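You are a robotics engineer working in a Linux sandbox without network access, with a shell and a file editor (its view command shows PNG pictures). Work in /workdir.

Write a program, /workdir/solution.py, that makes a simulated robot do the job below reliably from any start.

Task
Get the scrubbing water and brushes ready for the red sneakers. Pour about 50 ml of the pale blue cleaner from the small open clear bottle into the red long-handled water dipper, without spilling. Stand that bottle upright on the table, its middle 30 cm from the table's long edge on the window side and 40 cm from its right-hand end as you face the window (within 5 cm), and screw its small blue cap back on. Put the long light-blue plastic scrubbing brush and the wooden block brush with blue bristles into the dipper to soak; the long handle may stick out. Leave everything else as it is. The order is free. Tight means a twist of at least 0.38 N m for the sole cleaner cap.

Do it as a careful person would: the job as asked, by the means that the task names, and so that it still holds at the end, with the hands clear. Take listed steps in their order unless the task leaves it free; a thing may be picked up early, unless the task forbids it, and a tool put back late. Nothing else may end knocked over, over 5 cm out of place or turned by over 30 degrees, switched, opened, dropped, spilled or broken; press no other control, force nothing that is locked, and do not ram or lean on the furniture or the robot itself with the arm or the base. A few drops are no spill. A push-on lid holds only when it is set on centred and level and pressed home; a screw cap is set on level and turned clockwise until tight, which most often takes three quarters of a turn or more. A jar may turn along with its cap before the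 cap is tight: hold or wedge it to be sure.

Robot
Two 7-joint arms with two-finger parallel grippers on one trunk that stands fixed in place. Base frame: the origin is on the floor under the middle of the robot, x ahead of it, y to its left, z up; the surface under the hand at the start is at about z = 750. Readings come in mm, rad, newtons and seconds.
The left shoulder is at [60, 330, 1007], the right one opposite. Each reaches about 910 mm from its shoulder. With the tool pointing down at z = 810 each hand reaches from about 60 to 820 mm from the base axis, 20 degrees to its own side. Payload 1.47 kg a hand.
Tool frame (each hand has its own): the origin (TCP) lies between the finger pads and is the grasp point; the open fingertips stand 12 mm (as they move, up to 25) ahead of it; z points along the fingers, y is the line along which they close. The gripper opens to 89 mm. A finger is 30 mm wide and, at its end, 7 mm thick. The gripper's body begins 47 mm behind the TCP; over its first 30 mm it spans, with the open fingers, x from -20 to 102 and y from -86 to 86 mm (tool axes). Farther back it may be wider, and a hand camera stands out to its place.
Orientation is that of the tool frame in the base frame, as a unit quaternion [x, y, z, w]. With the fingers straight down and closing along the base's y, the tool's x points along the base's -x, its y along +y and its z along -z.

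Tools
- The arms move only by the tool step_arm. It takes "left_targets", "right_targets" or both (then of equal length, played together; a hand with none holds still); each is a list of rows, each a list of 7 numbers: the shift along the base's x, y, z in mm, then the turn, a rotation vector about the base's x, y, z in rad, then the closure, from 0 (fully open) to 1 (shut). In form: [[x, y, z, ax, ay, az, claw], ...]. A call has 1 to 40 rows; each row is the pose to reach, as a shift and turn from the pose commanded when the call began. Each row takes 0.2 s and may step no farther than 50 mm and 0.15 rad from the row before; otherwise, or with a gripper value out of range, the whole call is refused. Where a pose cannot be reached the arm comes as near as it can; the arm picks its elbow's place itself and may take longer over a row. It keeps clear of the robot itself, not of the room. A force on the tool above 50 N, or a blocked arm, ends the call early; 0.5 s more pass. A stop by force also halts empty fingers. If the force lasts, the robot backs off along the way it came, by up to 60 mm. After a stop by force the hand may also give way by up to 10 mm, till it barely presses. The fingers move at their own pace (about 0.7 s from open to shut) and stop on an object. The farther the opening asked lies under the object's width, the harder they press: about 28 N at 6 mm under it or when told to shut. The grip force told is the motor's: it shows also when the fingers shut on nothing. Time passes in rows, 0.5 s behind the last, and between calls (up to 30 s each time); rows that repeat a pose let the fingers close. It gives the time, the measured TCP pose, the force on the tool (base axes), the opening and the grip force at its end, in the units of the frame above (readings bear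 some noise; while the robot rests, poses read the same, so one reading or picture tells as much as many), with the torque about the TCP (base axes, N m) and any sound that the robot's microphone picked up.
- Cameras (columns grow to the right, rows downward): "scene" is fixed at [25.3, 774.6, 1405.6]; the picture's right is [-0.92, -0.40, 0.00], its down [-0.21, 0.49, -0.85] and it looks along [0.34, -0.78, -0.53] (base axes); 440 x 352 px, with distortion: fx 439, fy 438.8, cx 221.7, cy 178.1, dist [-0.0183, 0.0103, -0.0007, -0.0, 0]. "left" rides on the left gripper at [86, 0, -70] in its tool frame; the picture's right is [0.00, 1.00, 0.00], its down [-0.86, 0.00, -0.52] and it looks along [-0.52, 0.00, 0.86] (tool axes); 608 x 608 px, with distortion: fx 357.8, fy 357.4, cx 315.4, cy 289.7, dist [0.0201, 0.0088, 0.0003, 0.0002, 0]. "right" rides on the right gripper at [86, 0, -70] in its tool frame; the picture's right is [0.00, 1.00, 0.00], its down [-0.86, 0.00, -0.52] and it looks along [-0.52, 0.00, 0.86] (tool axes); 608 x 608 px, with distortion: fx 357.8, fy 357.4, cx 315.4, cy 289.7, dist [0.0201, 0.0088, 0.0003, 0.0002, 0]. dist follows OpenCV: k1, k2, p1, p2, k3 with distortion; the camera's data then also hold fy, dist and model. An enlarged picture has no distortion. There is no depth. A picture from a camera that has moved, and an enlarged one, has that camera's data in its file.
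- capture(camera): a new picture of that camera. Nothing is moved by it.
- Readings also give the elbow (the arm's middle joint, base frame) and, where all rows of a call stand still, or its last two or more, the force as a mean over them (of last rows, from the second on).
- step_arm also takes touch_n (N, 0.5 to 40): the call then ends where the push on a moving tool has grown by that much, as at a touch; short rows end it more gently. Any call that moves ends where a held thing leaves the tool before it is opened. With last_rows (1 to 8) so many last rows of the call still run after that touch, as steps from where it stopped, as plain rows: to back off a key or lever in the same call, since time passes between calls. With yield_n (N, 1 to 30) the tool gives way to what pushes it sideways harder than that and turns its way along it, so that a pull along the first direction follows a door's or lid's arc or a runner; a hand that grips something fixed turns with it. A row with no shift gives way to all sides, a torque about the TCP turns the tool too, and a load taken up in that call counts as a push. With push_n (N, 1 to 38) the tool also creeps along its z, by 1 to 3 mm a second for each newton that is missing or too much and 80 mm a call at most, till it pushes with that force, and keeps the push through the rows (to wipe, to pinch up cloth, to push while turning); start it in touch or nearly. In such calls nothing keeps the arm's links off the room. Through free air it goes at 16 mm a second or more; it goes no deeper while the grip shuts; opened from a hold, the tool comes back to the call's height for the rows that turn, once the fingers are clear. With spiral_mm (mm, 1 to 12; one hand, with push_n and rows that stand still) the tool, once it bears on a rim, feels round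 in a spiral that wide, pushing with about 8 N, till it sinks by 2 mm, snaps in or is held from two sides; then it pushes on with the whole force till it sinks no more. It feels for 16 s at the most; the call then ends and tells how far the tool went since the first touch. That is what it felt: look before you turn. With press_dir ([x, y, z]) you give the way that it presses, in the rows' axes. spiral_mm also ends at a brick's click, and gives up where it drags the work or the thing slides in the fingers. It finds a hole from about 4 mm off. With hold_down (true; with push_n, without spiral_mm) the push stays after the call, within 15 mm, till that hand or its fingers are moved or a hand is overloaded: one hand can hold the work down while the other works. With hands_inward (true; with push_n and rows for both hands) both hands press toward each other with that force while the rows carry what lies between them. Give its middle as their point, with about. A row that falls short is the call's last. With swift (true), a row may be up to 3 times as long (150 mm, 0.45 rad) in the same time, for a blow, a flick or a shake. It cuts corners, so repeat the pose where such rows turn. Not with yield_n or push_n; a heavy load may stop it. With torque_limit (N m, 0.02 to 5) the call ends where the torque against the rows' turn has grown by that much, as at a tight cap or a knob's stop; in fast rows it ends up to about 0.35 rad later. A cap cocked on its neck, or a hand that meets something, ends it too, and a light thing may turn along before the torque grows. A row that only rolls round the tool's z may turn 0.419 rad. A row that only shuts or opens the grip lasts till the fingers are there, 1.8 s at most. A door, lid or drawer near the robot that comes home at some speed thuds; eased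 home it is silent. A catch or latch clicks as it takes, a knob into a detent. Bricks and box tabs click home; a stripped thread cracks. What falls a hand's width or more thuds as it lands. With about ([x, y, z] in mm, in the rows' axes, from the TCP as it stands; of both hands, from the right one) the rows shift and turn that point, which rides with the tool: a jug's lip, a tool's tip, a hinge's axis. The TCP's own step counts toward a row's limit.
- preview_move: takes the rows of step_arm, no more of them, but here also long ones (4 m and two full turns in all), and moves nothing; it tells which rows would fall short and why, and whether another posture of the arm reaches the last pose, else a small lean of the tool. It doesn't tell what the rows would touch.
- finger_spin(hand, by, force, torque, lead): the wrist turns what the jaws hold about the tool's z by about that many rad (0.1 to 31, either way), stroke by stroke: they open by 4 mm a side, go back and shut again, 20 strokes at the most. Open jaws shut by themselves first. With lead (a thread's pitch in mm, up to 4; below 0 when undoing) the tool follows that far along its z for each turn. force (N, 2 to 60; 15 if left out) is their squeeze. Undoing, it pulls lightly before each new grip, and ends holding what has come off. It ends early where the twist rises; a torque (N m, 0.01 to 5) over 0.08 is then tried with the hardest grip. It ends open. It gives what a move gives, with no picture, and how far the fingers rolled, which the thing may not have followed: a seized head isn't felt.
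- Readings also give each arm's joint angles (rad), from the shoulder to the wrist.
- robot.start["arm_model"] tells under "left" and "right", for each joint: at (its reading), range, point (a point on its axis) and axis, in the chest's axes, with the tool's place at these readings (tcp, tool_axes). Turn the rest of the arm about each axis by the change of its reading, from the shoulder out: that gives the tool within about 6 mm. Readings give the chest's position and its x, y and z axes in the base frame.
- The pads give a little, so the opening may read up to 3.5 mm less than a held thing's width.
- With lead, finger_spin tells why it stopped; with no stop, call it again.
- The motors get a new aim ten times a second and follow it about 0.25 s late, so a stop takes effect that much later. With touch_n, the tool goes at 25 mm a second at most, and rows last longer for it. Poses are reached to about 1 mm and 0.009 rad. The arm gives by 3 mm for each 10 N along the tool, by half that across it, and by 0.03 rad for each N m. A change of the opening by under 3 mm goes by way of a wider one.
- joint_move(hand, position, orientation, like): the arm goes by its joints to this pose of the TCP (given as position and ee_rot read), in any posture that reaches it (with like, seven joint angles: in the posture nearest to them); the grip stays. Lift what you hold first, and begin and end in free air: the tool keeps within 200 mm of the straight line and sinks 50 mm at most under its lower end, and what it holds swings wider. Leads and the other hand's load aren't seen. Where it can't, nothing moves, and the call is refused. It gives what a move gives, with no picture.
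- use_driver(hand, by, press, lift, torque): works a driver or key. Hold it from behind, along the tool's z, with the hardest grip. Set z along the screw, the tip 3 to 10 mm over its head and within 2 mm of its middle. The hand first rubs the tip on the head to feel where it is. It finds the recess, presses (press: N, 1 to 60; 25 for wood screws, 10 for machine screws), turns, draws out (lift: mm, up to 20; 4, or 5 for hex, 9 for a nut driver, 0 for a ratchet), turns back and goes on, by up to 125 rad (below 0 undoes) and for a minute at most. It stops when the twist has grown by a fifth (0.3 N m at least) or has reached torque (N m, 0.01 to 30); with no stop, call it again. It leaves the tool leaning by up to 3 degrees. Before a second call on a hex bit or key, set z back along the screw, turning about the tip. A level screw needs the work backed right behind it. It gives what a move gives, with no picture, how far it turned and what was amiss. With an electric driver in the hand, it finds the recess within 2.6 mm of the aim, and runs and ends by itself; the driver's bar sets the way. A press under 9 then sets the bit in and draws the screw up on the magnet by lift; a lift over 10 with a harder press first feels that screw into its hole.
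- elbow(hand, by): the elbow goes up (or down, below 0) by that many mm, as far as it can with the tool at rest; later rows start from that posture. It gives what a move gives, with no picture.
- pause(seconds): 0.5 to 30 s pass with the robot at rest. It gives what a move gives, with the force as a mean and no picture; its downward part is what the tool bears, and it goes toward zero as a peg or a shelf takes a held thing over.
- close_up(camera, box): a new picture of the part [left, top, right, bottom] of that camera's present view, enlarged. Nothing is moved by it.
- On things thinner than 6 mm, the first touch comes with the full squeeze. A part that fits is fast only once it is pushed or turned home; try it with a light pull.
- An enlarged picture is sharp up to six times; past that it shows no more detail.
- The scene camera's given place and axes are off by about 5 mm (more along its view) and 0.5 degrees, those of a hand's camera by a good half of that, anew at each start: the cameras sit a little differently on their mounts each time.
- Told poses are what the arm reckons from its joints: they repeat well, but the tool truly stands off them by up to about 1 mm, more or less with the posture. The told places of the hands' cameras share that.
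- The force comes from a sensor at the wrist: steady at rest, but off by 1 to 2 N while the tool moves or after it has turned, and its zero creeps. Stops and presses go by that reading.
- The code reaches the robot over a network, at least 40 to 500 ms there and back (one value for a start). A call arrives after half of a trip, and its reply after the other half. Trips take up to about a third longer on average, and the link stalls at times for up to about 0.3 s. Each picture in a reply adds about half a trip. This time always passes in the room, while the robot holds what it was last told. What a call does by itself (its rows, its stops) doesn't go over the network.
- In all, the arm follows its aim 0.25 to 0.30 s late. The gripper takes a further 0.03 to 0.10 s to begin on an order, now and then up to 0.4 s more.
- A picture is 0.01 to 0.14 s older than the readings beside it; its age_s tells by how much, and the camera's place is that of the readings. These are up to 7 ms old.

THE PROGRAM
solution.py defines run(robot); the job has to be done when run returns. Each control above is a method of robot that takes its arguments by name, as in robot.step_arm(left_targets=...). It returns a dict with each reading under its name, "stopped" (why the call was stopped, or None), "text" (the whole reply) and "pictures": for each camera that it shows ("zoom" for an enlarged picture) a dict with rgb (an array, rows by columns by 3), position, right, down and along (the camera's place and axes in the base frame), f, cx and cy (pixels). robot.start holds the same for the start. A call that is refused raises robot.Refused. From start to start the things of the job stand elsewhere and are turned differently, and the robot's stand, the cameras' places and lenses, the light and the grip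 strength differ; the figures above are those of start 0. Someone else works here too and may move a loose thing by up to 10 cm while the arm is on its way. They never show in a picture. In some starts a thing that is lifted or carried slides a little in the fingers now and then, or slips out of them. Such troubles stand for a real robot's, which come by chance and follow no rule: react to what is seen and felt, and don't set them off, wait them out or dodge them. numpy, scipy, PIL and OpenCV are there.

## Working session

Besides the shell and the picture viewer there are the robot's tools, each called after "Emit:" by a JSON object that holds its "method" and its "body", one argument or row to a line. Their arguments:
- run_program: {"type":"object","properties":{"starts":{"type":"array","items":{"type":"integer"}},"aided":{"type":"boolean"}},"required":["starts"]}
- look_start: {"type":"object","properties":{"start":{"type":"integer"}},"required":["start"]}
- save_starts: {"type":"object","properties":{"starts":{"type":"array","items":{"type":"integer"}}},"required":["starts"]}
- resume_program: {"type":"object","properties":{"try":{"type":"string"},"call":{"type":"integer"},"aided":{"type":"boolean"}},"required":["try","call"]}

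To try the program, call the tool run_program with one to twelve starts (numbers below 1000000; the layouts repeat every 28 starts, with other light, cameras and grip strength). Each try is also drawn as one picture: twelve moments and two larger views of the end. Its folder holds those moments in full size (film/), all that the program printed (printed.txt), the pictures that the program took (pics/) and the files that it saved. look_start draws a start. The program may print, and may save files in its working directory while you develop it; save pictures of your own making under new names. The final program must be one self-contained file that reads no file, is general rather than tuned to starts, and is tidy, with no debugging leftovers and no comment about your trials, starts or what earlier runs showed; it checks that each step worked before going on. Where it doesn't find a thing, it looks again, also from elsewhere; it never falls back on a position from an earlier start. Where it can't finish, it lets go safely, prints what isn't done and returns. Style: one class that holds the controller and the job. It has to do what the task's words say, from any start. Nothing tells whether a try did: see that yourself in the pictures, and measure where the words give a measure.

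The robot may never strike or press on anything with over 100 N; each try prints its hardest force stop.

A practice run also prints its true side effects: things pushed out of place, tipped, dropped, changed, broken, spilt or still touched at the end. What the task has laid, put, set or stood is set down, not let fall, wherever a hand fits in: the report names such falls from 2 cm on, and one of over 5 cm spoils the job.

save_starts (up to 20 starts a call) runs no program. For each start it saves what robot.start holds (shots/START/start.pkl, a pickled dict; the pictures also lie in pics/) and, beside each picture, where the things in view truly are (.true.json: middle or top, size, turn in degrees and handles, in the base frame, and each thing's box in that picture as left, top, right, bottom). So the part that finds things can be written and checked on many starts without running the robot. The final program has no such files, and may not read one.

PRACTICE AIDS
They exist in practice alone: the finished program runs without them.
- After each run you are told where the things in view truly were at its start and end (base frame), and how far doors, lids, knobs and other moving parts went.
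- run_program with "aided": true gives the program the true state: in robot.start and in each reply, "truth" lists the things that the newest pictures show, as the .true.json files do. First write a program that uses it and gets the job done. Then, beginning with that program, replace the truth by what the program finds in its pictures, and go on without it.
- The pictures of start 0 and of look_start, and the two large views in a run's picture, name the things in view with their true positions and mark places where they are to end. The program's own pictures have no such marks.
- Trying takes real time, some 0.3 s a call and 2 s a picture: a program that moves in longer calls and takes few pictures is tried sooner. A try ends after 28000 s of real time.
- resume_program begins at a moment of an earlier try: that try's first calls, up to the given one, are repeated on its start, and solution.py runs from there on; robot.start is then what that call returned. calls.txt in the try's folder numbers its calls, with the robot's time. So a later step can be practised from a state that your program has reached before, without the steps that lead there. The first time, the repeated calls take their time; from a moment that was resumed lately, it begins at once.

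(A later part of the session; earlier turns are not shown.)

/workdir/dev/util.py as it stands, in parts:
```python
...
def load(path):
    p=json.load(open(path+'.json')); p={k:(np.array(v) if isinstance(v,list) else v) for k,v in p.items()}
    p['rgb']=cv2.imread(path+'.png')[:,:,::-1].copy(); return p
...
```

View /workdir/dev/v.png

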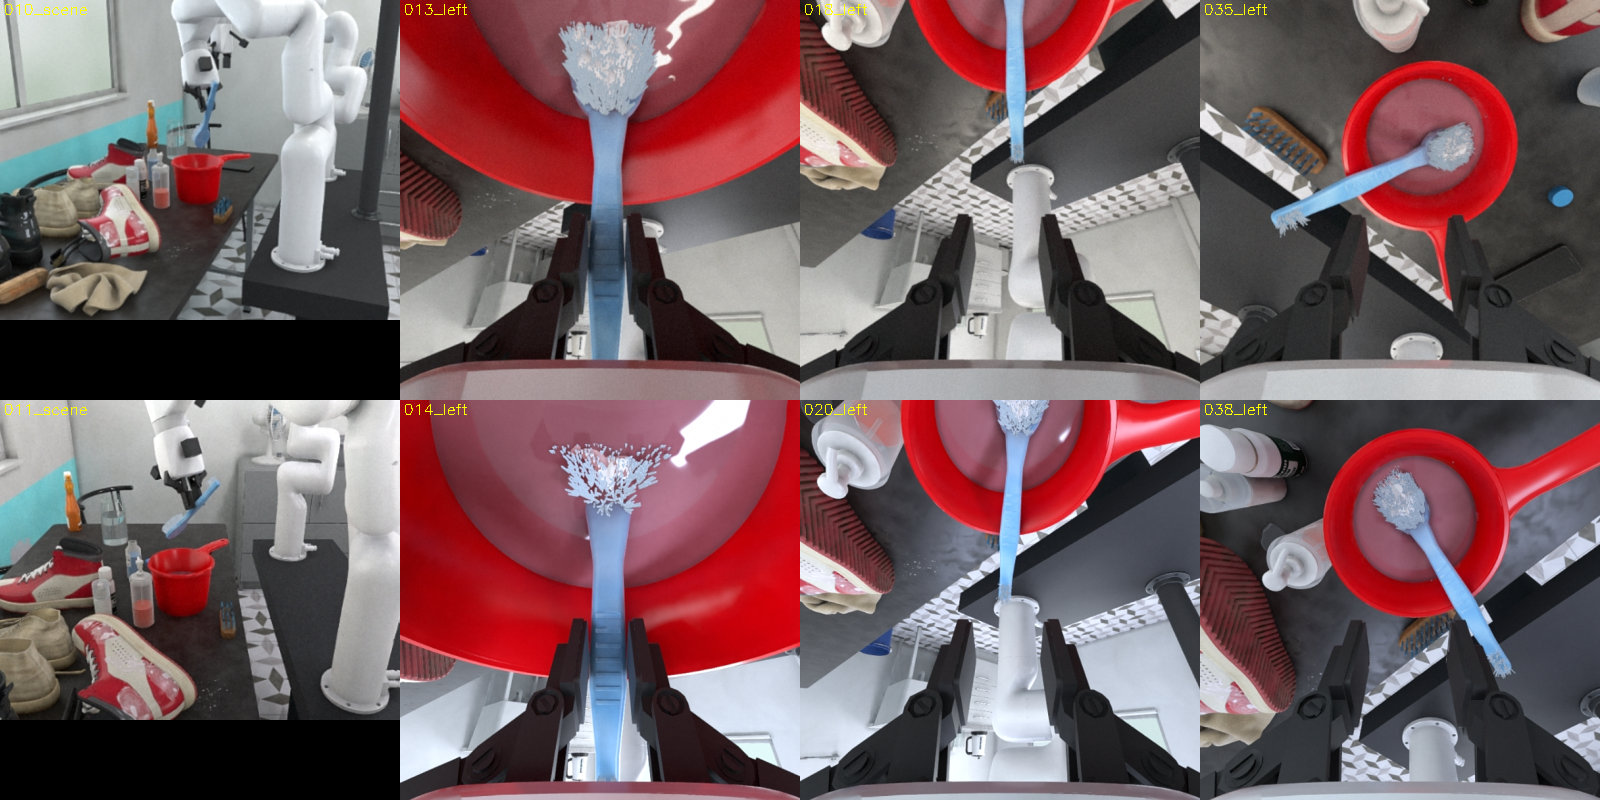

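```bash
cd /workdir; ls; ls dev runs; cat dev/util.py; cat dev/kin.py; cat dev/base.py
```

```text
dev
pics
runs
shots
solution.py
start0
dev:
base.py
kin.py
m1.py
m2.py
m3.py
m_left.png
m_right.png
m_scene.png
mont.py
util.py
v.png

runs:
003_start0
004_start0
005_start0
006_start0
007_start0
008_start12
008_start3
009_start5
009_start9
import json, pickle, numpy as np, glob, os
def truth(s):
    T={}
    for c in ('scene','left','right'):
        for t in json.load(open(f'/workdir/shots/{s}/pics/000_{c}.true.json'))['things']:
            T.setdefault(t['name'],dict(t)).setdefault('cams',[]).append(c)
    return T
def start(s): return pickle.load(open(f'/workdir/shots/{s}/start.pkl','rb'))
import cv2
def load(path):
    p=json.load(open(path+'.json')); p={k:(np.array(v) if isinstance(v,list) else v) for k,v in p.items()}
    p['rgb']=cv2.imread(path+'.png')[:,:,::-1].copy(); return p
def KD(p): return np.array([[p['f'],0,p['cx']],[0,p.get('fy',p['f']),p['cy']],[0,0,1.]]),np.array(p.get('dist',np.zeros(5)),float)
def proj(p,X):
    X=np.atleast_2d(np.asarray(X,float)); R=np.array([p['right'],p['down'],p['along']]); c=(X-p['position'])@R.T
    K,D=KD(p); return cv2.projectPoints(c,np.zeros(3),np.zeros(3),K,D)[0][:,0]
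def rays(p,uv):
    K,D=KD(p); n=cv2.undistortPoints(np.asarray(uv,float).reshape(-1,1,2),K,D)[:,0]
    R=np.array([p['right'],p['down'],p['along']]); d=np.c_[n,np.ones(len(n))]@R; return d/np.linalg.norm(d,axis=1)[:,None]
def onz(p,uv,z):
    d=rays(p,uv); return p['position']+d*((z-p['position'][2])/d[:,2])[:,None]
def plane_view(p,o,ex,ey,xr,yr,res):
    xs=np.arange(*xr,res); ys=np.arange(*yr,res)[::-1]
    G=np.asarray(o,float)+xs[None,:,None]*np.asarray(ex,float)+ys[:,None,None]*np.asarray(ey,float)
    uv=proj(p,G.reshape(-1,3)).reshape(len(ys),len(xs),2).astype(np.float32)
    return cv2.remap(p['rgb'],uv[...,0],uv[...,1],cv2.INTER_CUBIC),xs,ys
def grid(im,xs,ys,step=10):
    im=im.copy(); o=im.copy()
    for v in np.arange(np.ceil(xs[0]/step)*step,xs[-1],step):
        i=int(np.argmin(abs(xs-v))); cv2.line(o,(i,0),(i,len(ys)),(255,255,0),1); cv2.putText(im,'%d'%v,(i+1,10),0,0.33,(255,255,0),1);cv2.putText(o,'%d'%v,(i+1,10),0,0.33,(255,255,0),1)
    for v in np.arange(np.ceil(ys[-1]/step)*step,ys[0],step):
        i=int(np.argmin(abs(ys-v))); cv2.line(o,(0,i),(len(xs),i),(255,255,0),1); cv2.putText(im,'%d'%v,(0,i-1),0,0.33,(255,255,0),1);cv2.putText(o,'%d'%v,(0,i-1),0,0.33,(255,255,0),1)
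    return cv2.addWeighted(im,0.75,o,0.25,0)
def save(n,im): cv2.imwrite('/workdir/dev/'+n,im[:,:,::-1] if im.ndim==3 else im)
def hcat(ims):
    h=max(i.shape[0] for i in ims); return np.hstack([np.pad(i,((0,h-i.shape[0]),(0,0),(0,0))) for i in ims])
def vcat(ims):
    w=max(i.shape[1] for i in ims); return np.vstack([np.pad(i,((0,0),(0,w-i.shape[1]),(0,0))) for i in ims])
import numpy as np
from scipy.spatial.transform import Rotation as Rot
from base import frame
class Arm:
    def __init__(s,m):
        s.ax=np.array(m['axis']); s.ax/=np.linalg.norm(s.ax,axis=1)[:,None]; s.pt=np.array(m['point'])+[0,0,1007.]; s.at=np.array(m['at'])
        s.tcp=np.array(m['tcp'])+[0,0,1007.]; s.R=np.array(m['tool_axes']).T; s.lo,s.hi=np.array(m['range']).T
        s.K=np.array([np.cross(np.eye(3),a) for a in s.ax])
    def fk(s,q):
        q=np.atleast_2d(q); n=len(q); R=np.tile(np.eye(3),(n,1,1)); p=np.tile(s.pt[0],(n,1)); P=[];A=[]
        nxt=np.vstack([s.pt[1:],s.tcp])
        for j in range(7):
            P.append(p);A.append(R@s.ax[j]); t=(q[:,j]-s.at[j])[:,None,None]
            R=R@(np.eye(3)+np.sin(t)*s.K[j]+(1-np.cos(t))*(s.K[j]@s.K[j])); p=p+R@(nxt[j]-s.pt[j])
        return p,R@s.R,np.stack(P,1),np.stack(A,1)
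    def ik(s,p,R,q,it=40,up=0.0):
        q=np.array(np.atleast_2d(q),float)
        for i in range(it):
            t,Rt,P,A=s.fk(q)
            e=np.c_[(p-t)/300,Rot.from_matrix(R@Rt.transpose(0,2,1)).as_rotvec()]
            J=np.concatenate([np.cross(A,t[:,None]-P)/300,A],2).transpose(0,2,1); JT=J.transpose(0,2,1)
            Ji=JT@np.linalg.inv(J@JT+1e-3*np.eye(6))
            dq=(Ji@e[...,None])[...,0]
            if up and i<it-6:
                g=np.cross(A,P[:,3:4]-P)[:,:,2]/300*(np.arange(7)<3)*up
                dq+=g-(Ji@J@g[...,None])[...,0]
            q=np.clip(q+dq*np.minimum(1,0.4/abs(dq).max(1))[:,None],s.lo,s.hi)
        return q,np.linalg.norm(e,axis=1)
def hand(w):
    tip=np.interp(w,[0,30,60,89],[25,24,19.5,12]); k=np.interp(w,[0,89],[48,86]); S=[]
    for s in(-1,1):
        S+=[(x,s*(w/2+4),tip-z,5.5) for x in(-10,0,10) for z in(5,18,31)]
        S+=[(x,s*(w/2+11),tip-45,9) for x in(-7,7)]+[(0,s*(w/2+k+4)/2,tip-56,10),(0,s*(k-8),tip-68,9)]
    S+=[(0,y,-67,25) for y in(-28,0,28)]+[(0,y,-97,32) for y in(-19,19)]+[(0,y,-130,37) for y in(-10,10)]
    S+=[(0,0,-170,40),(0,0,-210,42),(0,0,-250,44),(-46,0,-90,18),(-46,0,-105,18),(91,0,-80,20),(60,0,-103,10)]
    return np.array(S,float)
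import numpy as np, cv2, time, json
from scipy.spatial.transform import Rotation as Rot
def frame(az,pitch,flip=False):
    az,pitch=np.radians([az,pitch])
    z=np.array([np.cos(az)*np.cos(pitch),np.sin(az)*np.cos(pitch),-np.sin(pitch)])
    y=np.array([np.sin(az),-np.cos(az),0])*(-1 if flip else 1); x=np.cross(y,z)
    return np.c_[x,y,z]
def rod(a,t):
    K=np.array([[0,-a[2],a[1]],[a[2],0,-a[0]],[-a[1],a[0],0]]); return np.eye(3)+np.sin(t)*K+(1-np.cos(t))*K@K
def fk(m,q):
    R=np.eye(3); t=np.array([0,0,1007.]); P=[];A=[];Rs=[]
    for a,p,q0,qi in zip(m['axis'],m['point'],m['at'],q):
        a=np.array(a);a/=np.linalg.norm(a);p=np.array(p)
        P.append(R@p+t);A.append(R@a)
        Ri=rod(a,qi-q0); t=t+R@(p-Ri@p); R=R@Ri; Rs.append((R,t))
    return R@np.array(m['tcp'])+t, R@np.array(m['tool_axes']).T, np.array(P),np.array(A)
def ik(m,p,R,q,it=100):
    q=np.array(q,float); lo,hi=np.array(m['range']).T
    for i in range(it):
        t,Rt,P,A=fk(m,q)
        e=np.r_[(p-t)/300,Rot.from_matrix(R@Rt.T).as_rotvec()]
        if np.linalg.norm(e)<1e-3: return q
        J=np.vstack([np.cross(A,t-P).T/300,A.T])
        dq=J.T@np.linalg.solve(J@J.T+1e-3*np.eye(6),e)
        q=np.clip(q+dq*min(1,0.3/abs(dq).max()),lo+.03,hi-.03)
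    return None
class B:
    def __init__(s,robot):
        s.r=robot; s.last=robot.start; s.claw={h:1-robot.start[h+'_width']/88.7 if robot.start[h+'_finger_force']<3 else 1 for h in('left','right')}
        s.claw={h:float(np.clip(v,0,1)) for h,v in s.claw.items()}
    def pose(s,h): return np.array(s.last[h+'_position']),Rot.from_quat(s.last[h+'_ee_rot']).as_matrix()
    def show(s,h,tag=''):
        r=s.last; extra=[l for l in r['text'].split('\n') if not l.startswith(('left_','right_','chest','t:','left joints','right joints','stopped'))]
        print(tag,'t',r['t'],h,r[h+'_position'],'F',r[h+'_ft_force'],'T',r[h+'_ft_torque'],'w',r[h+'_width'],r[h+'_finger_force'],'q',r[h+'_joint angles'],'STOP' if r['stopped'] else '',r['stopped'] or '',extra)
    def rows(s,h,p,R,claw,v=40,w=0.13,about=None):
        p0,R0=s.pose(h)
        if about is not None: p0=p0+about
        d=np.array(p)-p0; rv=Rot.from_matrix(R@R0.T).as_rotvec()
        n=min(40,int(max(np.linalg.norm(d)/v,np.linalg.norm(rv)/w))+1)
        return [list(d*(i+1)/n)+list(rv*(i+1)/n)+[claw] for i in range(n)]
    def move(s,h,p,R=None,claw=None,v=40,w=0.13,tag='',**k):
        if claw is not None: s.claw[h]=claw
        if R is None: R=s.pose(h)[1]
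        rows=s.rows(h,p,R,s.claw[h],v,w,k.get('about'))
        if 'about' in k: k['about']=list(k['about'])
        s.last=s.r.step_arm(**{h+'_targets':rows},**k); s.show(h,tag); return s.last
    def grip(s,h,c):
        s.claw[h]=c; s.last=s.r.step_arm(**{h+'_targets':[[0]*6+[c]]}); s.show(h,'grip')
    def preview(s,h,p,R): return s.r.preview_move(**{h+'_targets':s.rows(h,p,R,s.claw[h])})['text']
    def jm(s,h,p,R,like=None):
        k={} if like is None else {'like':list(map(float,like))}
        s.last=s.r.joint_move(hand=h,position=list(map(float,p)),orientation=list(Rot.from_matrix(R).as_quat()),**k); s.show(h,'jm')
    def cap(s,c): return s.r.capture(camera=c)
    def truth(s,c,*names):
        T={t['name']:t for t in s.cap(c)['truth']}
        for n in names: print('   TRUTH',T.get(n))
        return T
```

```bash
cd /workdir; sed -n '/^def run/,$p' solution.py | head -120; cat dev/mont.py; ls shots/0 shots/0/pics; python3 -c "
import json
d=json.load(open('shots/0/pics/000_right.true.json'))
print(json.dumps(d)[:2500])"
```

```text
def run(robot):
    b=B(robot)
    T={t['name']:t for t in robot.start['truth']}
    o=np.array(T['red water dipper']['centre'])-[368,-41,812]
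    C=np.array([404,20,750.])+o
    K=np.array([295,120,750.])+o
    steep=o[1]>0
    u=np.array([np.cos(np.radians(69)),np.sin(np.radians(69)),0]); Lp=np.array([389,197,750.])+o
    lean=55 if steep else 68
    g=Lp-u*20; R=frame(69,lean); tcp=g+[0,0,1.5+15*np.cos(np.radians(lean))]-R[:,2]*24.5
    b.move('right',[450,-300,1150],frame(170,90))
    b.jm('left',tcp+[0,0,250],R,[-0.044, -0.716, 0.571, 2.56, 0.019, 1.225, 1.602])
    b.move('left',tcp+[0,0,50],R,claw=0.5)
    b.move('left',tcp,R,v=12)
    b.grip('left',1)
    b.move('left',tcp+[0,0,270],R)
    tipl=R.T@(Lp+u*117-tcp)
    R2=frame(-45,lean+(62 if steep else 46)); u2=np.array([.707,-.707,0]); p=C+u2*(-5 if steep else 44)+[0,0,3]-R2@tipl
    b.move('left',p+[0,0,170],R2)
    b.cap('scene')
    b.move('left',p+[0,0,20],R2,v=25)
    b.move('left',p+[0,0,-8],R2,v=4,touch_n=2)
    b.truth('left','blue scrubbing brush')
    b.grip('left',0.6)
    b.move('left',b.pose('left')[0]-R2[:,2]*80+[0,0,90],R2,v=25)
    b.last=robot.pause(seconds=2)
    b.truth('left','blue scrubbing brush','red water dipper')
    R=frame(90,90)
    b.move('left',K+[0,0,290],R,claw=0.35)
    b.move('left',K+[0,0,100],R)
    b.move('left',K+[0,0,33],R,v=15)
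    b.grip('left',1)
    b.move('left',K+[0,0,290],R)
    R=frame(-45,85) if not steep else frame(45,85); d=np.array([.707,.707,0])*22 if not steep else u2*20
    b.move('left',C+d+[0,0,290],R)
    b.move('left',C+d+[0,0,120],R,v=25)
    b.move('left',C+d+[0,0,82],R,v=5,touch_n=2)
    b.truth('left','blue scrubbing brush','blue-bristled block brush')
    b.grip('left',0.52)
    b.move('left',C+d+[0,0,260],R,v=25)
    b.last=robot.pause(seconds=2)
    b.truth('left','blue scrubbing brush','blue-bristled block brush','red water dipper')
    b.cap('scene')
import sys,cv2,numpy as np,os
# mont.py out cols size files...
out,cols,size=sys.argv[1],int(sys.argv[2]),int(sys.argv[3])
ims=[]
for f in sys.argv[4:]:
    im=cv2.imread(f); s=size/max(im.shape[:2]); im=cv2.resize(im,None,fx=s,fy=s,interpolation=cv2.INTER_AREA if s<1 else cv2.INTER_CUBIC)
    c=np.zeros((size,size,3),np.uint8); c[:im.shape[0],:im.shape[1]]=im[:size,:size]
    cv2.putText(c,os.path.basename(f)[:-4],(3,14),0,0.5,(0,255,255),1); ims.append(c)
while len(ims)%cols: ims.append(np.zeros_like(ims[0]))
cv2.imwrite(out,np.vstack([np.hstack(ims[i:i+cols]) for i in range(0,len(ims),cols)]))
shots/0:
pics
start.pkl

shots/0/pics:
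000_left.json
000_left.png
000_left.true.json
000_right.json
000_right.png
000_right.true.json
000_scene.json
000_scene.png
000_scene.true.json
{"time_s": 0.0, "things": [{"name": "sole cleaner bottle", "centre": [637.0, -106.0, 808.0], "size": [44.0, 44.0, 116.0], "yaw": 133.0, "tilt": 0, "foot_top_z": [750.0, 866.0], "box": [358, 333, 396, 401]}, {"name": "red water dipper", "centre": [368.0, -41.0, 812.0], "size": [296.0, 153.0, 124.0], "yaw": -125.0, "tilt": 0, "foot_top_z": [750.0, 874.0], "handles": [[325.0, -103.0, 865.0]], "box": [356, 105, 613, 313]}, {"name": "right table top", "top": [606.0, -380.0, 750.0], "size": [440.0, 700.0], "yaw": -90.0}, {"name": "blue scrubbing brush", "centre": [389.0, 197.0, 765.0], "size": [235.0, 49.0, 30.0], "yaw": -111.0, "tilt": 0, "foot_top_z": [750.0, 780.0], "box": [545, 157, 637, 211]}, {"name": "blue-bristled block brush", "centre": [295.0, 120.0, 771.0], "size": [112.0, 34.0, 43.0], "yaw": -90.0, "tilt": 0, "foot_top_z": [750.0, 793.0], "box": [540, 97, 639, 134]}, {"name": "soap pump", "centre": [499.0, 102.0, 912.0], "handles": [[498.0, 106.0, 919.0]], "moves": "slides", "axis": [0.0, 0.0, -1.0], "now": -0.0, "shut_open": [0.0, 10.0], "box": [571, 324, 611, 348]}, {"name": "pump top", "centre": [498.0, 106.0, 823.0], "size": [43.0, 43.0, 134.0], "yaw": -90.0, "tilt": 0, "foot_top_z": [756.0, 890.0], "box": [549, 296, 603, 337]}, {"name": "white spray cap", "centre": [589.0, 68.0, 867.0], "size": [30.0, 30.0, 26.0], "yaw": -102.0, "tilt": 0, "foot_top_z": [855.0, 880.0], "box": [503, 355, 535, 385]}, {"name": "soap pump bottle", "centre": [498.0, 106.0, 813.0], "size": [51.0, 50.0, 126.0], "yaw": -90.0, "tilt": 0, "foot_top_z": [750.0, 876.0], "box": [534, 285, 594, 328]}, {"name": "white cleaner spray button", "centre":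 [592.0, 111.0, 856.0], "handles": [[592.0, 111.0, 861.0]], "moves": "slides", "axis": [0.0, 0.0, -1.0], "now": -0.0, "shut_open": [0.0, 4.0], "box": [538, 360, 553, 372]}, {"name": "clear spray cap", "centre": [592.0, 111.0, 848.0], "size": [39.0, 39.0, 37.0], "yaw": -90.0, "tilt": 0, "foot_top_z": [829.0, 866.0], "box": [524, 343, 565, 382]}, {"name": "phone", "centre": [396.0, -352.0, 755.0], "size": [78.0, 158.0, 10.0], "yaw": -95.0, "tilt": 0, "foot_top_z": [750.0, 760.0], "box": [162, 135, 233, 259]}, {"name": "waterproofing spray can", "centre": [589.0, 68.0, 805.0], "size": [37.0, 37.0, 109.0], "yaw": -102.0, "tilt": 0, "foot_top_z": [750.0, 859.0], "box": [471, 310, 525, 368]}, {"name": "sole cleaner cap", "centre": [520.0, -230.0, 757.0], "size": [30.0, 30.0, 14.0], "yaw": -90.0, "tilt": 0, "foot_top_z": [750.0, 764.0], "
```

```bash
cd /workdir; ls runs/008_start3/pics runs/008_start12/pics | grep png | tr '\n' ' '; python3 dev/mont.py dev/v.png 3 608 runs/008_start3/pics/000_right.png runs/008_start3/pics/002_right.png runs/008_start3/pics/005_right.png runs/008_start3/pics/007_right.png runs/008_start3/pics/010_left.png runs/008_start3/pics/012_left.png; head -20 runs/008_start3/calls.txt | cut -c1-200
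```

```text
000_left.png 000_right.png 000_scene.png 002_right.png 005_right.png 007_right.png 010_left.png 012_left.png 015_left.png 017_left.png 022_left.png 027_left.png 031_left.png 033_left.png 035_left.png 040_left.png 045_left.png 051_left.png 052_scene.png 000_left.png 000_right.png 000_scene.png 002_right.png 005_right.png 007_right.png 010_left.png 012_left.png 015_left.png 017_left.png 022_left.png 027_left.png 031_left.png 033_left.png 035_left.png 040_left.png 045_left.png 050_left.png 052_scene.png 1 3.4 s joint_move
2 3.7 s capture
3 6.3 s step_arm
4 6.6 s capture
5 9.2 s step_arm
6 9.4 s capture
7 13.8 s joint_move
8 14.1 s capture
9 16.5 s step_arm
10 16.8 s capture
11 20.4 s step_arm
12 20.7 s capture
13 22.6 s step_arm
14 22.9 s capture
15 25.1 s step_arm
16 27.0 s step_arm
17 28.9 s step_arm
18 29.3 s capture
19 31.7 s step_arm
20 33.3 s step_arm
```

View /workdir/dev/v.png

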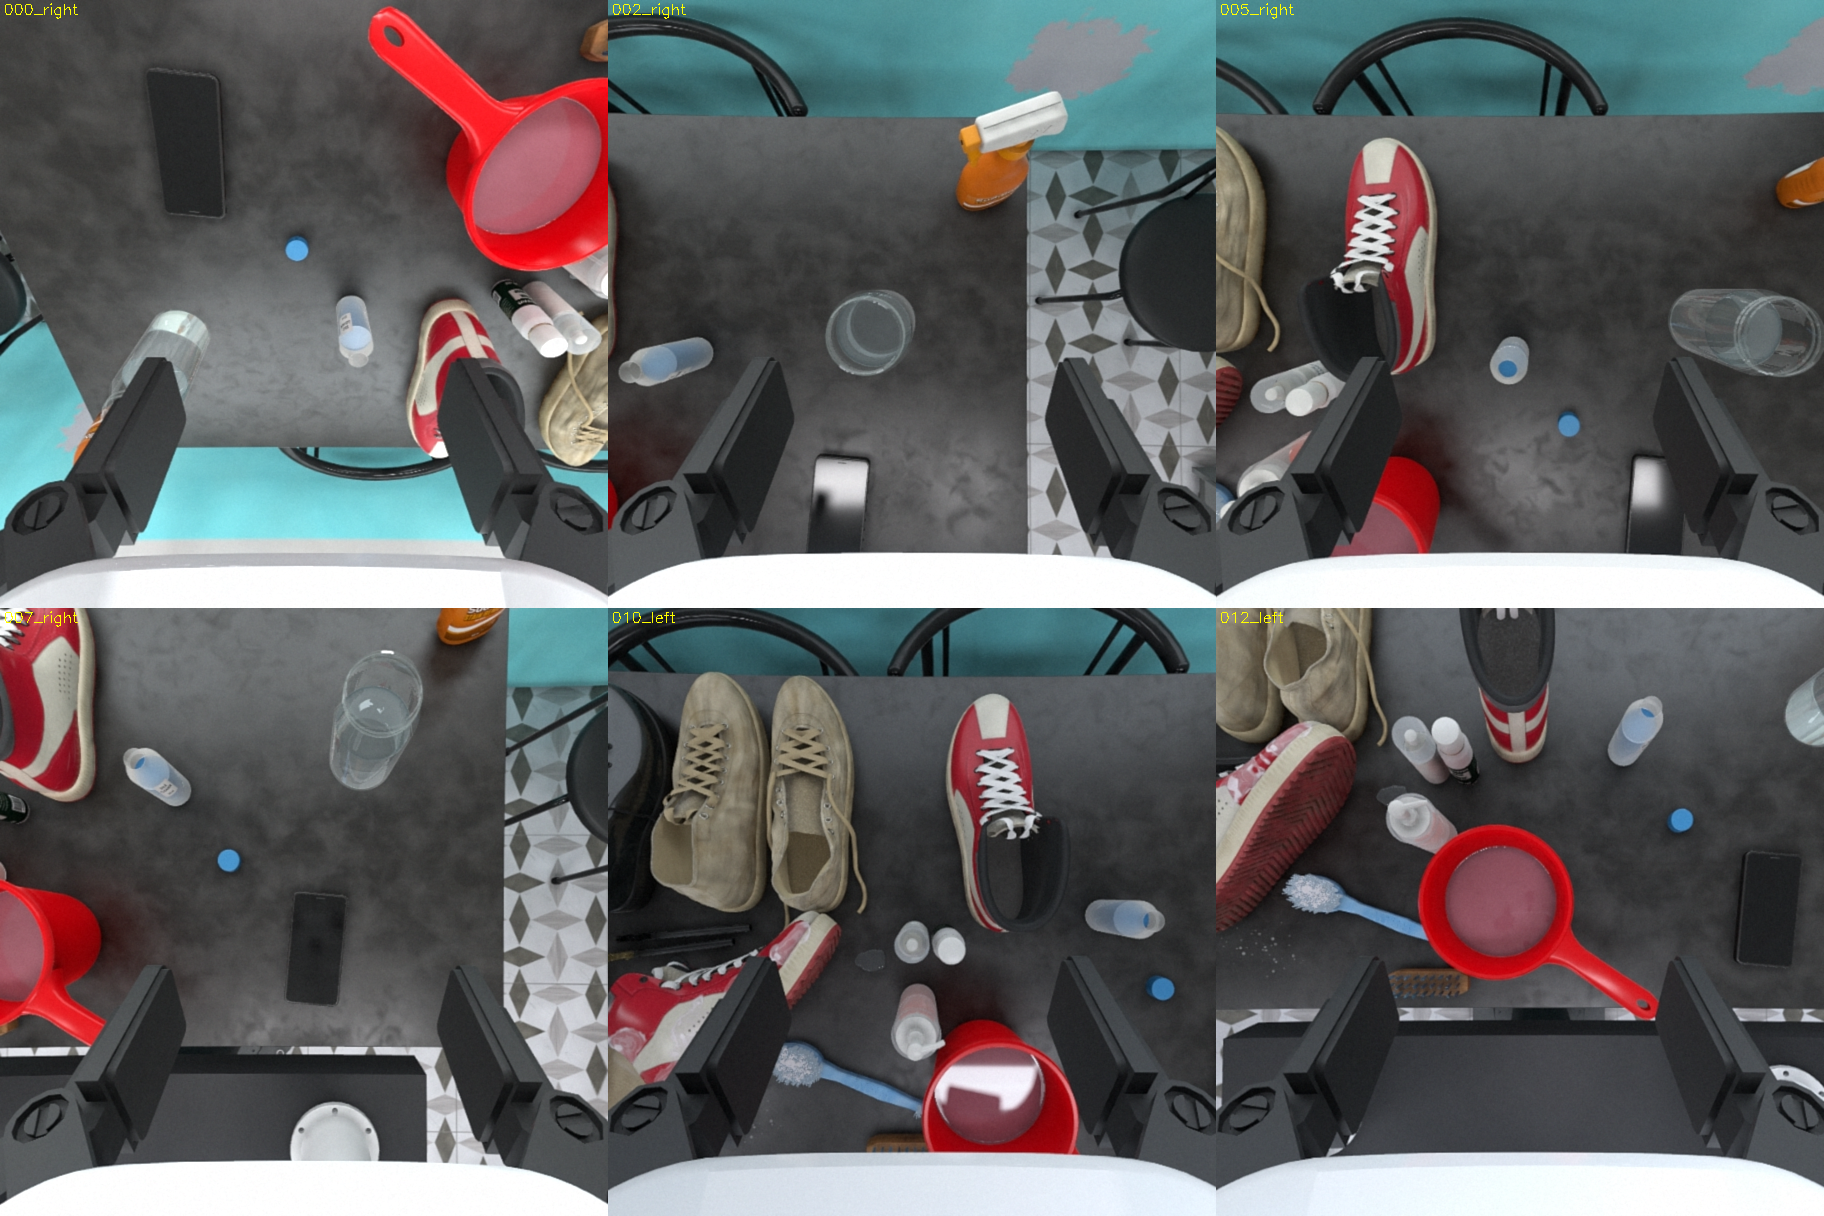

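View /workdir/start0/pics/000_scene.png

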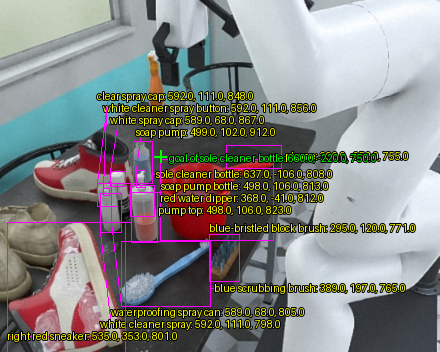

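```bash
cd /workdir; ls runs/008_start3 runs/008_start3/pics | head -30 | tr '\n' ' '; echo; ls runs/005_start0 runs/007_start0 | tr '\n' ' '; echo; cut -c1-230 runs/007_start0/printed.txt | sed -n 1,60p
```

```text
runs/008_start3: calls.txt film film.png pics printed.txt solution.py  runs/008_start3/pics: 000_left.json 000_left.png 000_right.json 000_right.png 000_scene.json 000_scene.png 002_right.json 002_right.png 005_right.json 005_right.png 007_right.json 007_right.png 010_left.json 010_left.png 012_left.json 012_left.png 015_left.json 015_left.png 017_left.json 017_left.png 022_left.json 
runs/005_start0: calls.txt film film.png pics printed.txt solution.py  runs/007_start0: calls.txt film film.png pics printed.txt solution.py 
jm t 133.0 right [519.9, -230.2, 1030.5] F [0.3, 0.5, 0.0] T [-0.05, 0.1, -0.09] w 88.7 0.1 q [0.08, -0.031, 0.131, 1.894, 0.007, 1.276, 0.644]   []
 t 134.9 right [520.4, -229.5, 829.6] F [0.6, 0.4, 0.4] T [-0.03, 0.11, -0.08] w 58.0 0.1 q [0.192, 0.208, 0.026, 2.217, -0.016, 0.719, 0.661]   []
 t 137.2 right [520.0, -229.9, 776.7] F [0.5, 0.4, 0.2] T [-0.03, 0.11, -0.08] w 58.0 0.0 q [0.187, 0.325, 0.026, 2.238, -0.01, 0.583, 0.654]   []
grip t 138.5 right [519.9, -230.0, 776.7] F [0.4, 0.3, 0.1] T [-0.01, 0.09, -0.08] w 29.9 27.8 q [0.187, 0.325, 0.026, 2.239, -0.01, 0.583, 0.654]   []
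 t 140.3 right [519.6, -230.6, 970.4] F [0.4, 0.4, 0.0] T [-0.03, 0.11, -0.08] w 29.9 28.1 q [0.182, 0.0, 0.031, 2.03, 0.003, 1.11, 0.653]   []
 t 142.0 right [600.8, -399.7, 1029.6] F [0.6, 0.7, 0.0] T [-0.07, 0.13, -0.08] w 29.9 27.7 q [-0.017, 0.23, -0.126, 1.578, 0.026, 1.333, 0.293]   []
jm t 144.6 left [585.9, -182.5, 1030.6] F [-0.9, 0.1, -0.1] T [0.0, -0.07, 0.03] w 88.7 0.1 q [0.899, 0.436, -0.161, 1.641, -1.532, 0.253, -1.401]   []
 t 146.5 left [586.0, -181.2, 860.1] F [-1.1, 0.5, -0.4] T [-0.05, -0.12, 0.0] w 88.7 0.0 q [0.894, 0.705, -0.12, 1.602, -2.194, 0.356, -0.67]   []
 t 148.9 left [650.4, -212.2, 824.5] F [-0.8, 0.3, -0.4] T [-0.04, -0.11, 0.0] w 88.7 0.1 q [0.813, 1.002, -0.113, 1.206, -2.047, 0.258, -0.846]   []
 t 149.8 left [650.2, -212.1, 823.1] F [-0.9, 0.0, -0.6] T [-0.04, -0.12, 0.05] w 88.7 0.1 q [0.819, 1.004, -0.113, 1.21, -2.035, 0.267, -0.852]   []
grip t 151.8 left [650.3, -212.1, 823.4] F [-1.0, 0.2, -0.4] T [-0.02, -0.11, 0.03] w 43.2 28.0 q [0.817, 1.002, -0.113, 1.208, -2.035, 0.267, -0.852]   []
   TRUTH {'name': 'sole cleaner bottle', 'centre': [657.0, -215.0, 808.0], 'size': [44.0, 44.0, 116.0], 'yaw': 127.0, 'tilt': 0, 'foot_top_z': [750.0, 866.0]}
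 t 154.4 right [656.8, -215.6, 949.8] F [0.5, 0.3, -0.5] T [-0.02, 0.13, -0.09] w 29.9 28.0 q [0.134, 0.489, 0.073, 1.431, -0.038, 1.225, -0.136]   []
every row is in reach
 t 156.1 right [657.6, -215.1, 912.1] F [0.6, 0.4, -0.1] T [-0.03, 0.13, -0.07] w 29.9 27.9 q [0.134, 0.511, 0.072, 1.506, -0.038, 1.119, -0.134]   []
 t 158.5 right [656.7, -214.7, 895.6] F [0.5, 0.5, -0.1] T [-0.05, 0.1, -0.08] w 29.9 27.9 q [0.136, 0.531, 0.072, 1.525, -0.042, 1.093, -0.131]   []
 t 161.0 right [656.5, -215.0, 885.3] F [-0.2, -0.3, 0.2] T [-0.01, 0.07, 0.01] w 29.9 28.0 q [0.136, 0.539, 0.07, 1.541, -0.042, 1.065, -0.131] STOP stopped in row 9 (right hand): the force on the tool changed by as much as was a
   TRUTH {'name': 'sole cleaner cap', 'centre': [657.0, -215.0, 866.0], 'size': [30.0, 30.0, 14.0], 'yaw': -45.0, 'tilt': 0, 'foot_top_z': [859.0, 873.0]}
every row is in reach
turn t 166.5 right [657.1, -214.5, 884.5] F [-1.3, -0.8, 2.9] T [-0.04, 0.11, 0.02] w 29.9 27.9 q [0.344, 0.546, -0.195, 1.545, 0.117, 1.061, 1.34]   []
 t 166.5 left [650.9, -211.8, 823.4] F [0.9, 0.7, -0.6] T [-0.03, -0.09, 0.0] w 43.2 27.5 q [0.817, 1.004, -0.113, 1.208, -2.037, 0.265, -0.852]   []
   TRUTH {'name': 'sole cleaner cap', 'centre': [657.0, -215.0, 865.0], 'size': [30.0, 30.0, 14.0], 'yaw': -135.0, 'tilt': 0, 'foot_top_z': [858.0, 872.0]}
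   TRUTH {'name': 'sole cleaner bottle', 'centre': [657.0, -215.0, 808.0], 'size': [44.0, 44.0, 116.0], 'yaw': 127.0, 'tilt': 0, 'foot_top_z': [750.0, 866.0]}
grip t 167.9 right [656.0, -214.9, 882.2] F [0.2, -0.1, 0.0] T [0.0, 0.05, -0.01] w 40.0 0.0 q [0.346, 0.545, -0.195, 1.552, 0.117, 1.054, 1.342]   []
 t 169.8 right [657.0, -215.1, 882.4] F [0.1, 0.1, 0.1] T [-0.01, 0.01, 0.0] w 40.0 0.0 q [0.133, 0.541, 0.075, 1.548, -0.049, 1.054, -0.134]   []
grip t 171.0 right [656.8, -215.1, 882.4] F [0.3, -0.2, -0.1] T [-0.01, 0.03, -0.01] w 29.6 28.4 q [0.133, 0.541, 0.073, 1.548, -0.047, 1.054, -0.131]   []
every row is in reach
turn t 175.9 right [657.0, -214.8, 881.4] F [-1.8, -0.6, 3.0] T [-0.04, 0.12, 0.02] w 29.6 27.9 q [0.346, 0.552, -0.195, 1.545, 0.113, 1.058, 1.344]   []
 t 175.9 left [650.8, -211.9, 823.4] F [0.4, 0.7, -0.4] T [-0.05, -0.06, -0.02] w 43.2 27.6 q [0.817, 1.004, -0.113, 1.208, -2.037, 0.265, -0.852]   []
   TRUTH {'name': 'sole cleaner cap', 'centre': [657.0, -215.0, 864.0], 'size': [30.0, 30.0, 14.0], 'yaw': 135.0, 'tilt': 0, 'foot_top_z': [857.0, 871.0]}
   TRUTH {'name': 'sole cleaner bottle', 'centre': [657.0, -215.0, 808.0], 'size': [44.0, 44.0, 116.0], 'yaw': 127.0, 'tilt': 0, 'foot_top_z': [750.0, 866.0]}
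grip t 177.3 right [657.2, -214.7, 879.4] F [0.2, 0.0, -0.1] T [-0.01, 0.04, 0.0] w 39.7 0.0 q [0.346, 0.553, -0.195, 1.548, 0.113, 1.052, 1.344]   []
 t 179.2 right [656.7, -214.9, 879.1] F [0.1, -0.2, 0.1] T [0.02, 0.03, 0.0] w 39.7 0.1 q [0.129, 0.546, 0.079, 1.55, -0.049, 1.051, -0.131]   []
grip t 180.5 right [656.8, -215.0, 879.3] F [0.3, -0.3, 0.2] T [0.01, 0.05, 0.01] w 29.9 27.9 q [0.129, 0.546, 0.077, 1.55, -0.049, 1.051, -0.129]   []
every row is in reach
turn t 185.4 right [656.9, -214.5, 878.5] F [-1.8, -0.6, 4.5] T [0.01, 0.14, 0.02] w 29.9 27.9 q [0.342, 0.555, -0.192, 1.55, 0.115, 1.049, 1.342]   []
 t 185.4 left [650.9, -211.7, 823.4] F [0.7, 0.4, 0.0] T [-0.01, -0.03, -0.02] w 43.2 27.9 q [0.817, 1.004, -0.113, 1.208, -2.035, 0.265, -0.853]   []
   TRUTH {'name': 'sole cleaner cap', 'centre': [657.0, -215.0, 863.0], 'size': [30.0, 30.0, 14.0], 'yaw': 45.0, 'tilt': 0, 'foot_top_z': [856.0, 870.0]}
   TRUTH {'name': 'sole cleaner bottle', 'centre': [657.0, -215.0, 808.0], 'size': [44.0, 44.0, 116.0], 'yaw': 127.0, 'tilt': 0, 'foot_top_z': [750.0, 866.0]}
grip t 187.3 right [656.7, -214.6, 878.5] F [0.2, -0.1, 0.1] T [0.01, 0.05, 0.0] w 40.0 0.1 q [0.344, 0.553, -0.192, 1.55, 0.115, 1.051, 1.342]   []
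 t 189.3 right [656.9, -215.2, 876.0] F [0.3, -0.1, 0.1] T [0.02, 0.04, 0.0] w 40.0 0.1 q [0.127, 0.552, 0.08, 1.548, -0.051, 1.047, -0.127]   []
grip t 190.4 right [656.5, -215.2, 875.6] F [0.0, 0.0, 0.4] T [0.02, 0.02, 0.0] w 29.3 28.0 q [0.127, 0.552, 0.08, 1.552, -0.051, 1.045, -0.127]   []
every row is in reach
turn t 195.1 right [656.8, -215.0, 875.0] F [-0.1, 0.0, 0.3] T [-0.02, 0.07, 0.0] w 29.3 27.7 q [0.309, 0.555, -0.15, 1.553, 0.093, 1.044, 1.126] STOP stopped in row 18 (right hand): the torque grew by the amount asked; the comman
 t 195.1 left [650.6, -212.3, 823.4] F [-0.8, 0.0, -0.5] T [-0.05, -0.17, 0.01] w 43.2 27.9 q [0.813, 1.004, -0.112, 1.203, -2.054, 0.257, -0.843] STOP stopped in row 18 (right hand): the torque grew by the amount asked; the comma
   TRUTH {'name': 'sole cleaner cap', 'centre': [657.0, -215.0, 862.0], 'size': [30.0, 30.0, 14.0], 'yaw': -32.0, 'tilt': 0, 'foot_top_z': [855.0, 869.0]}
   TRUTH {'name': 'sole cleaner bottle', 'centre': [657.0, -215.0, 808.0], 'size': [44.0, 44.0, 116.0], 'yaw': 126.0, 'tilt': 0, 'foot_top_z': [750.0, 866.0]}
 t 197.1 right [657.0, -214.6, 875.0] F [0.1, -0.1, 0.0] T [0.0, 0.03, -0.01] w 29.3 27.5 q [0.309, 0.555, -0.15, 1.552, 0.093, 1.042, 1.126]   []
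grip t 198.2 right [657.0, -214.6, 875.0] F [0.0, 0.0, 0.1] T [0.0, 0.01, 0.0] w 53.6 0.0 q [0.309, 0.555, -0.15, 1.552, 0.093, 1.042, 1.126]   []
 t 199.9 right [657.1, -215.5, 1000.5] F [0.3, -0.2, -0.1] T [0.03, 0.06, 0.0] w 53.6 0.1 q [0.304, 0.482, -0.159, 1.306, 0.075, 1.361, 1.138]   []
   TRUTH {'name': 'sole cleaner cap', 'centre': [657.0, -215.0, 862.0], 'size': [30.0, 30.0, 14.0], 'yaw': -32.0, 'tilt': 0, 'foot_top_z': [855.0, 869.0]}
   TRUTH {'name': 'sole cleaner bottle', 'centre': [657.0, -215.0, 808.0], 'size': [44.0, 44.0, 116.0], 'yaw': 126.0, 'tilt': 0, 'foot_top_z': [750.0, 866.0]}
```

```bash
cd /workdir; ls runs/005_start0/pics runs/007_start0/pics | grep png | tr '\n' ' '
```

```text
000_left.png 000_right.png 000_scene.png 004_right.png 009_right.png 014_right.png 018_right.png 022_right.png 023_zoom.png 029_right.png 033_right.png 034_zoom.png 039_right.png 043_right.png 044_zoom.png 050_right.png 054_right.png 055_zoom.png 060_right.png 065_right.png 066_zoom.png 071_right.png 079_right.png 080_zoom.png 087_right.png 095_left.png 099_left.png 104_right.png 105_left.png 108_left.png 109_scene.png 112_left.png 119_left.png 126_left.png 133_left.png 137_left.png 
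```

```bash
cd /workdir; R=runs/005_start0/pics; S=runs/007_start0/pics; python3 dev/mont.py dev/v.png 4 450 $R/004_right.png $R/009_right.png $R/022_right.png $R/033_right.png $R/060_right.png $R/079_right.png $S/087_right.png $S/095_left.png $S/099_left.png $S/104_right.png $S/108_left.png $S/137_left.png
```

```text
(no output)
```

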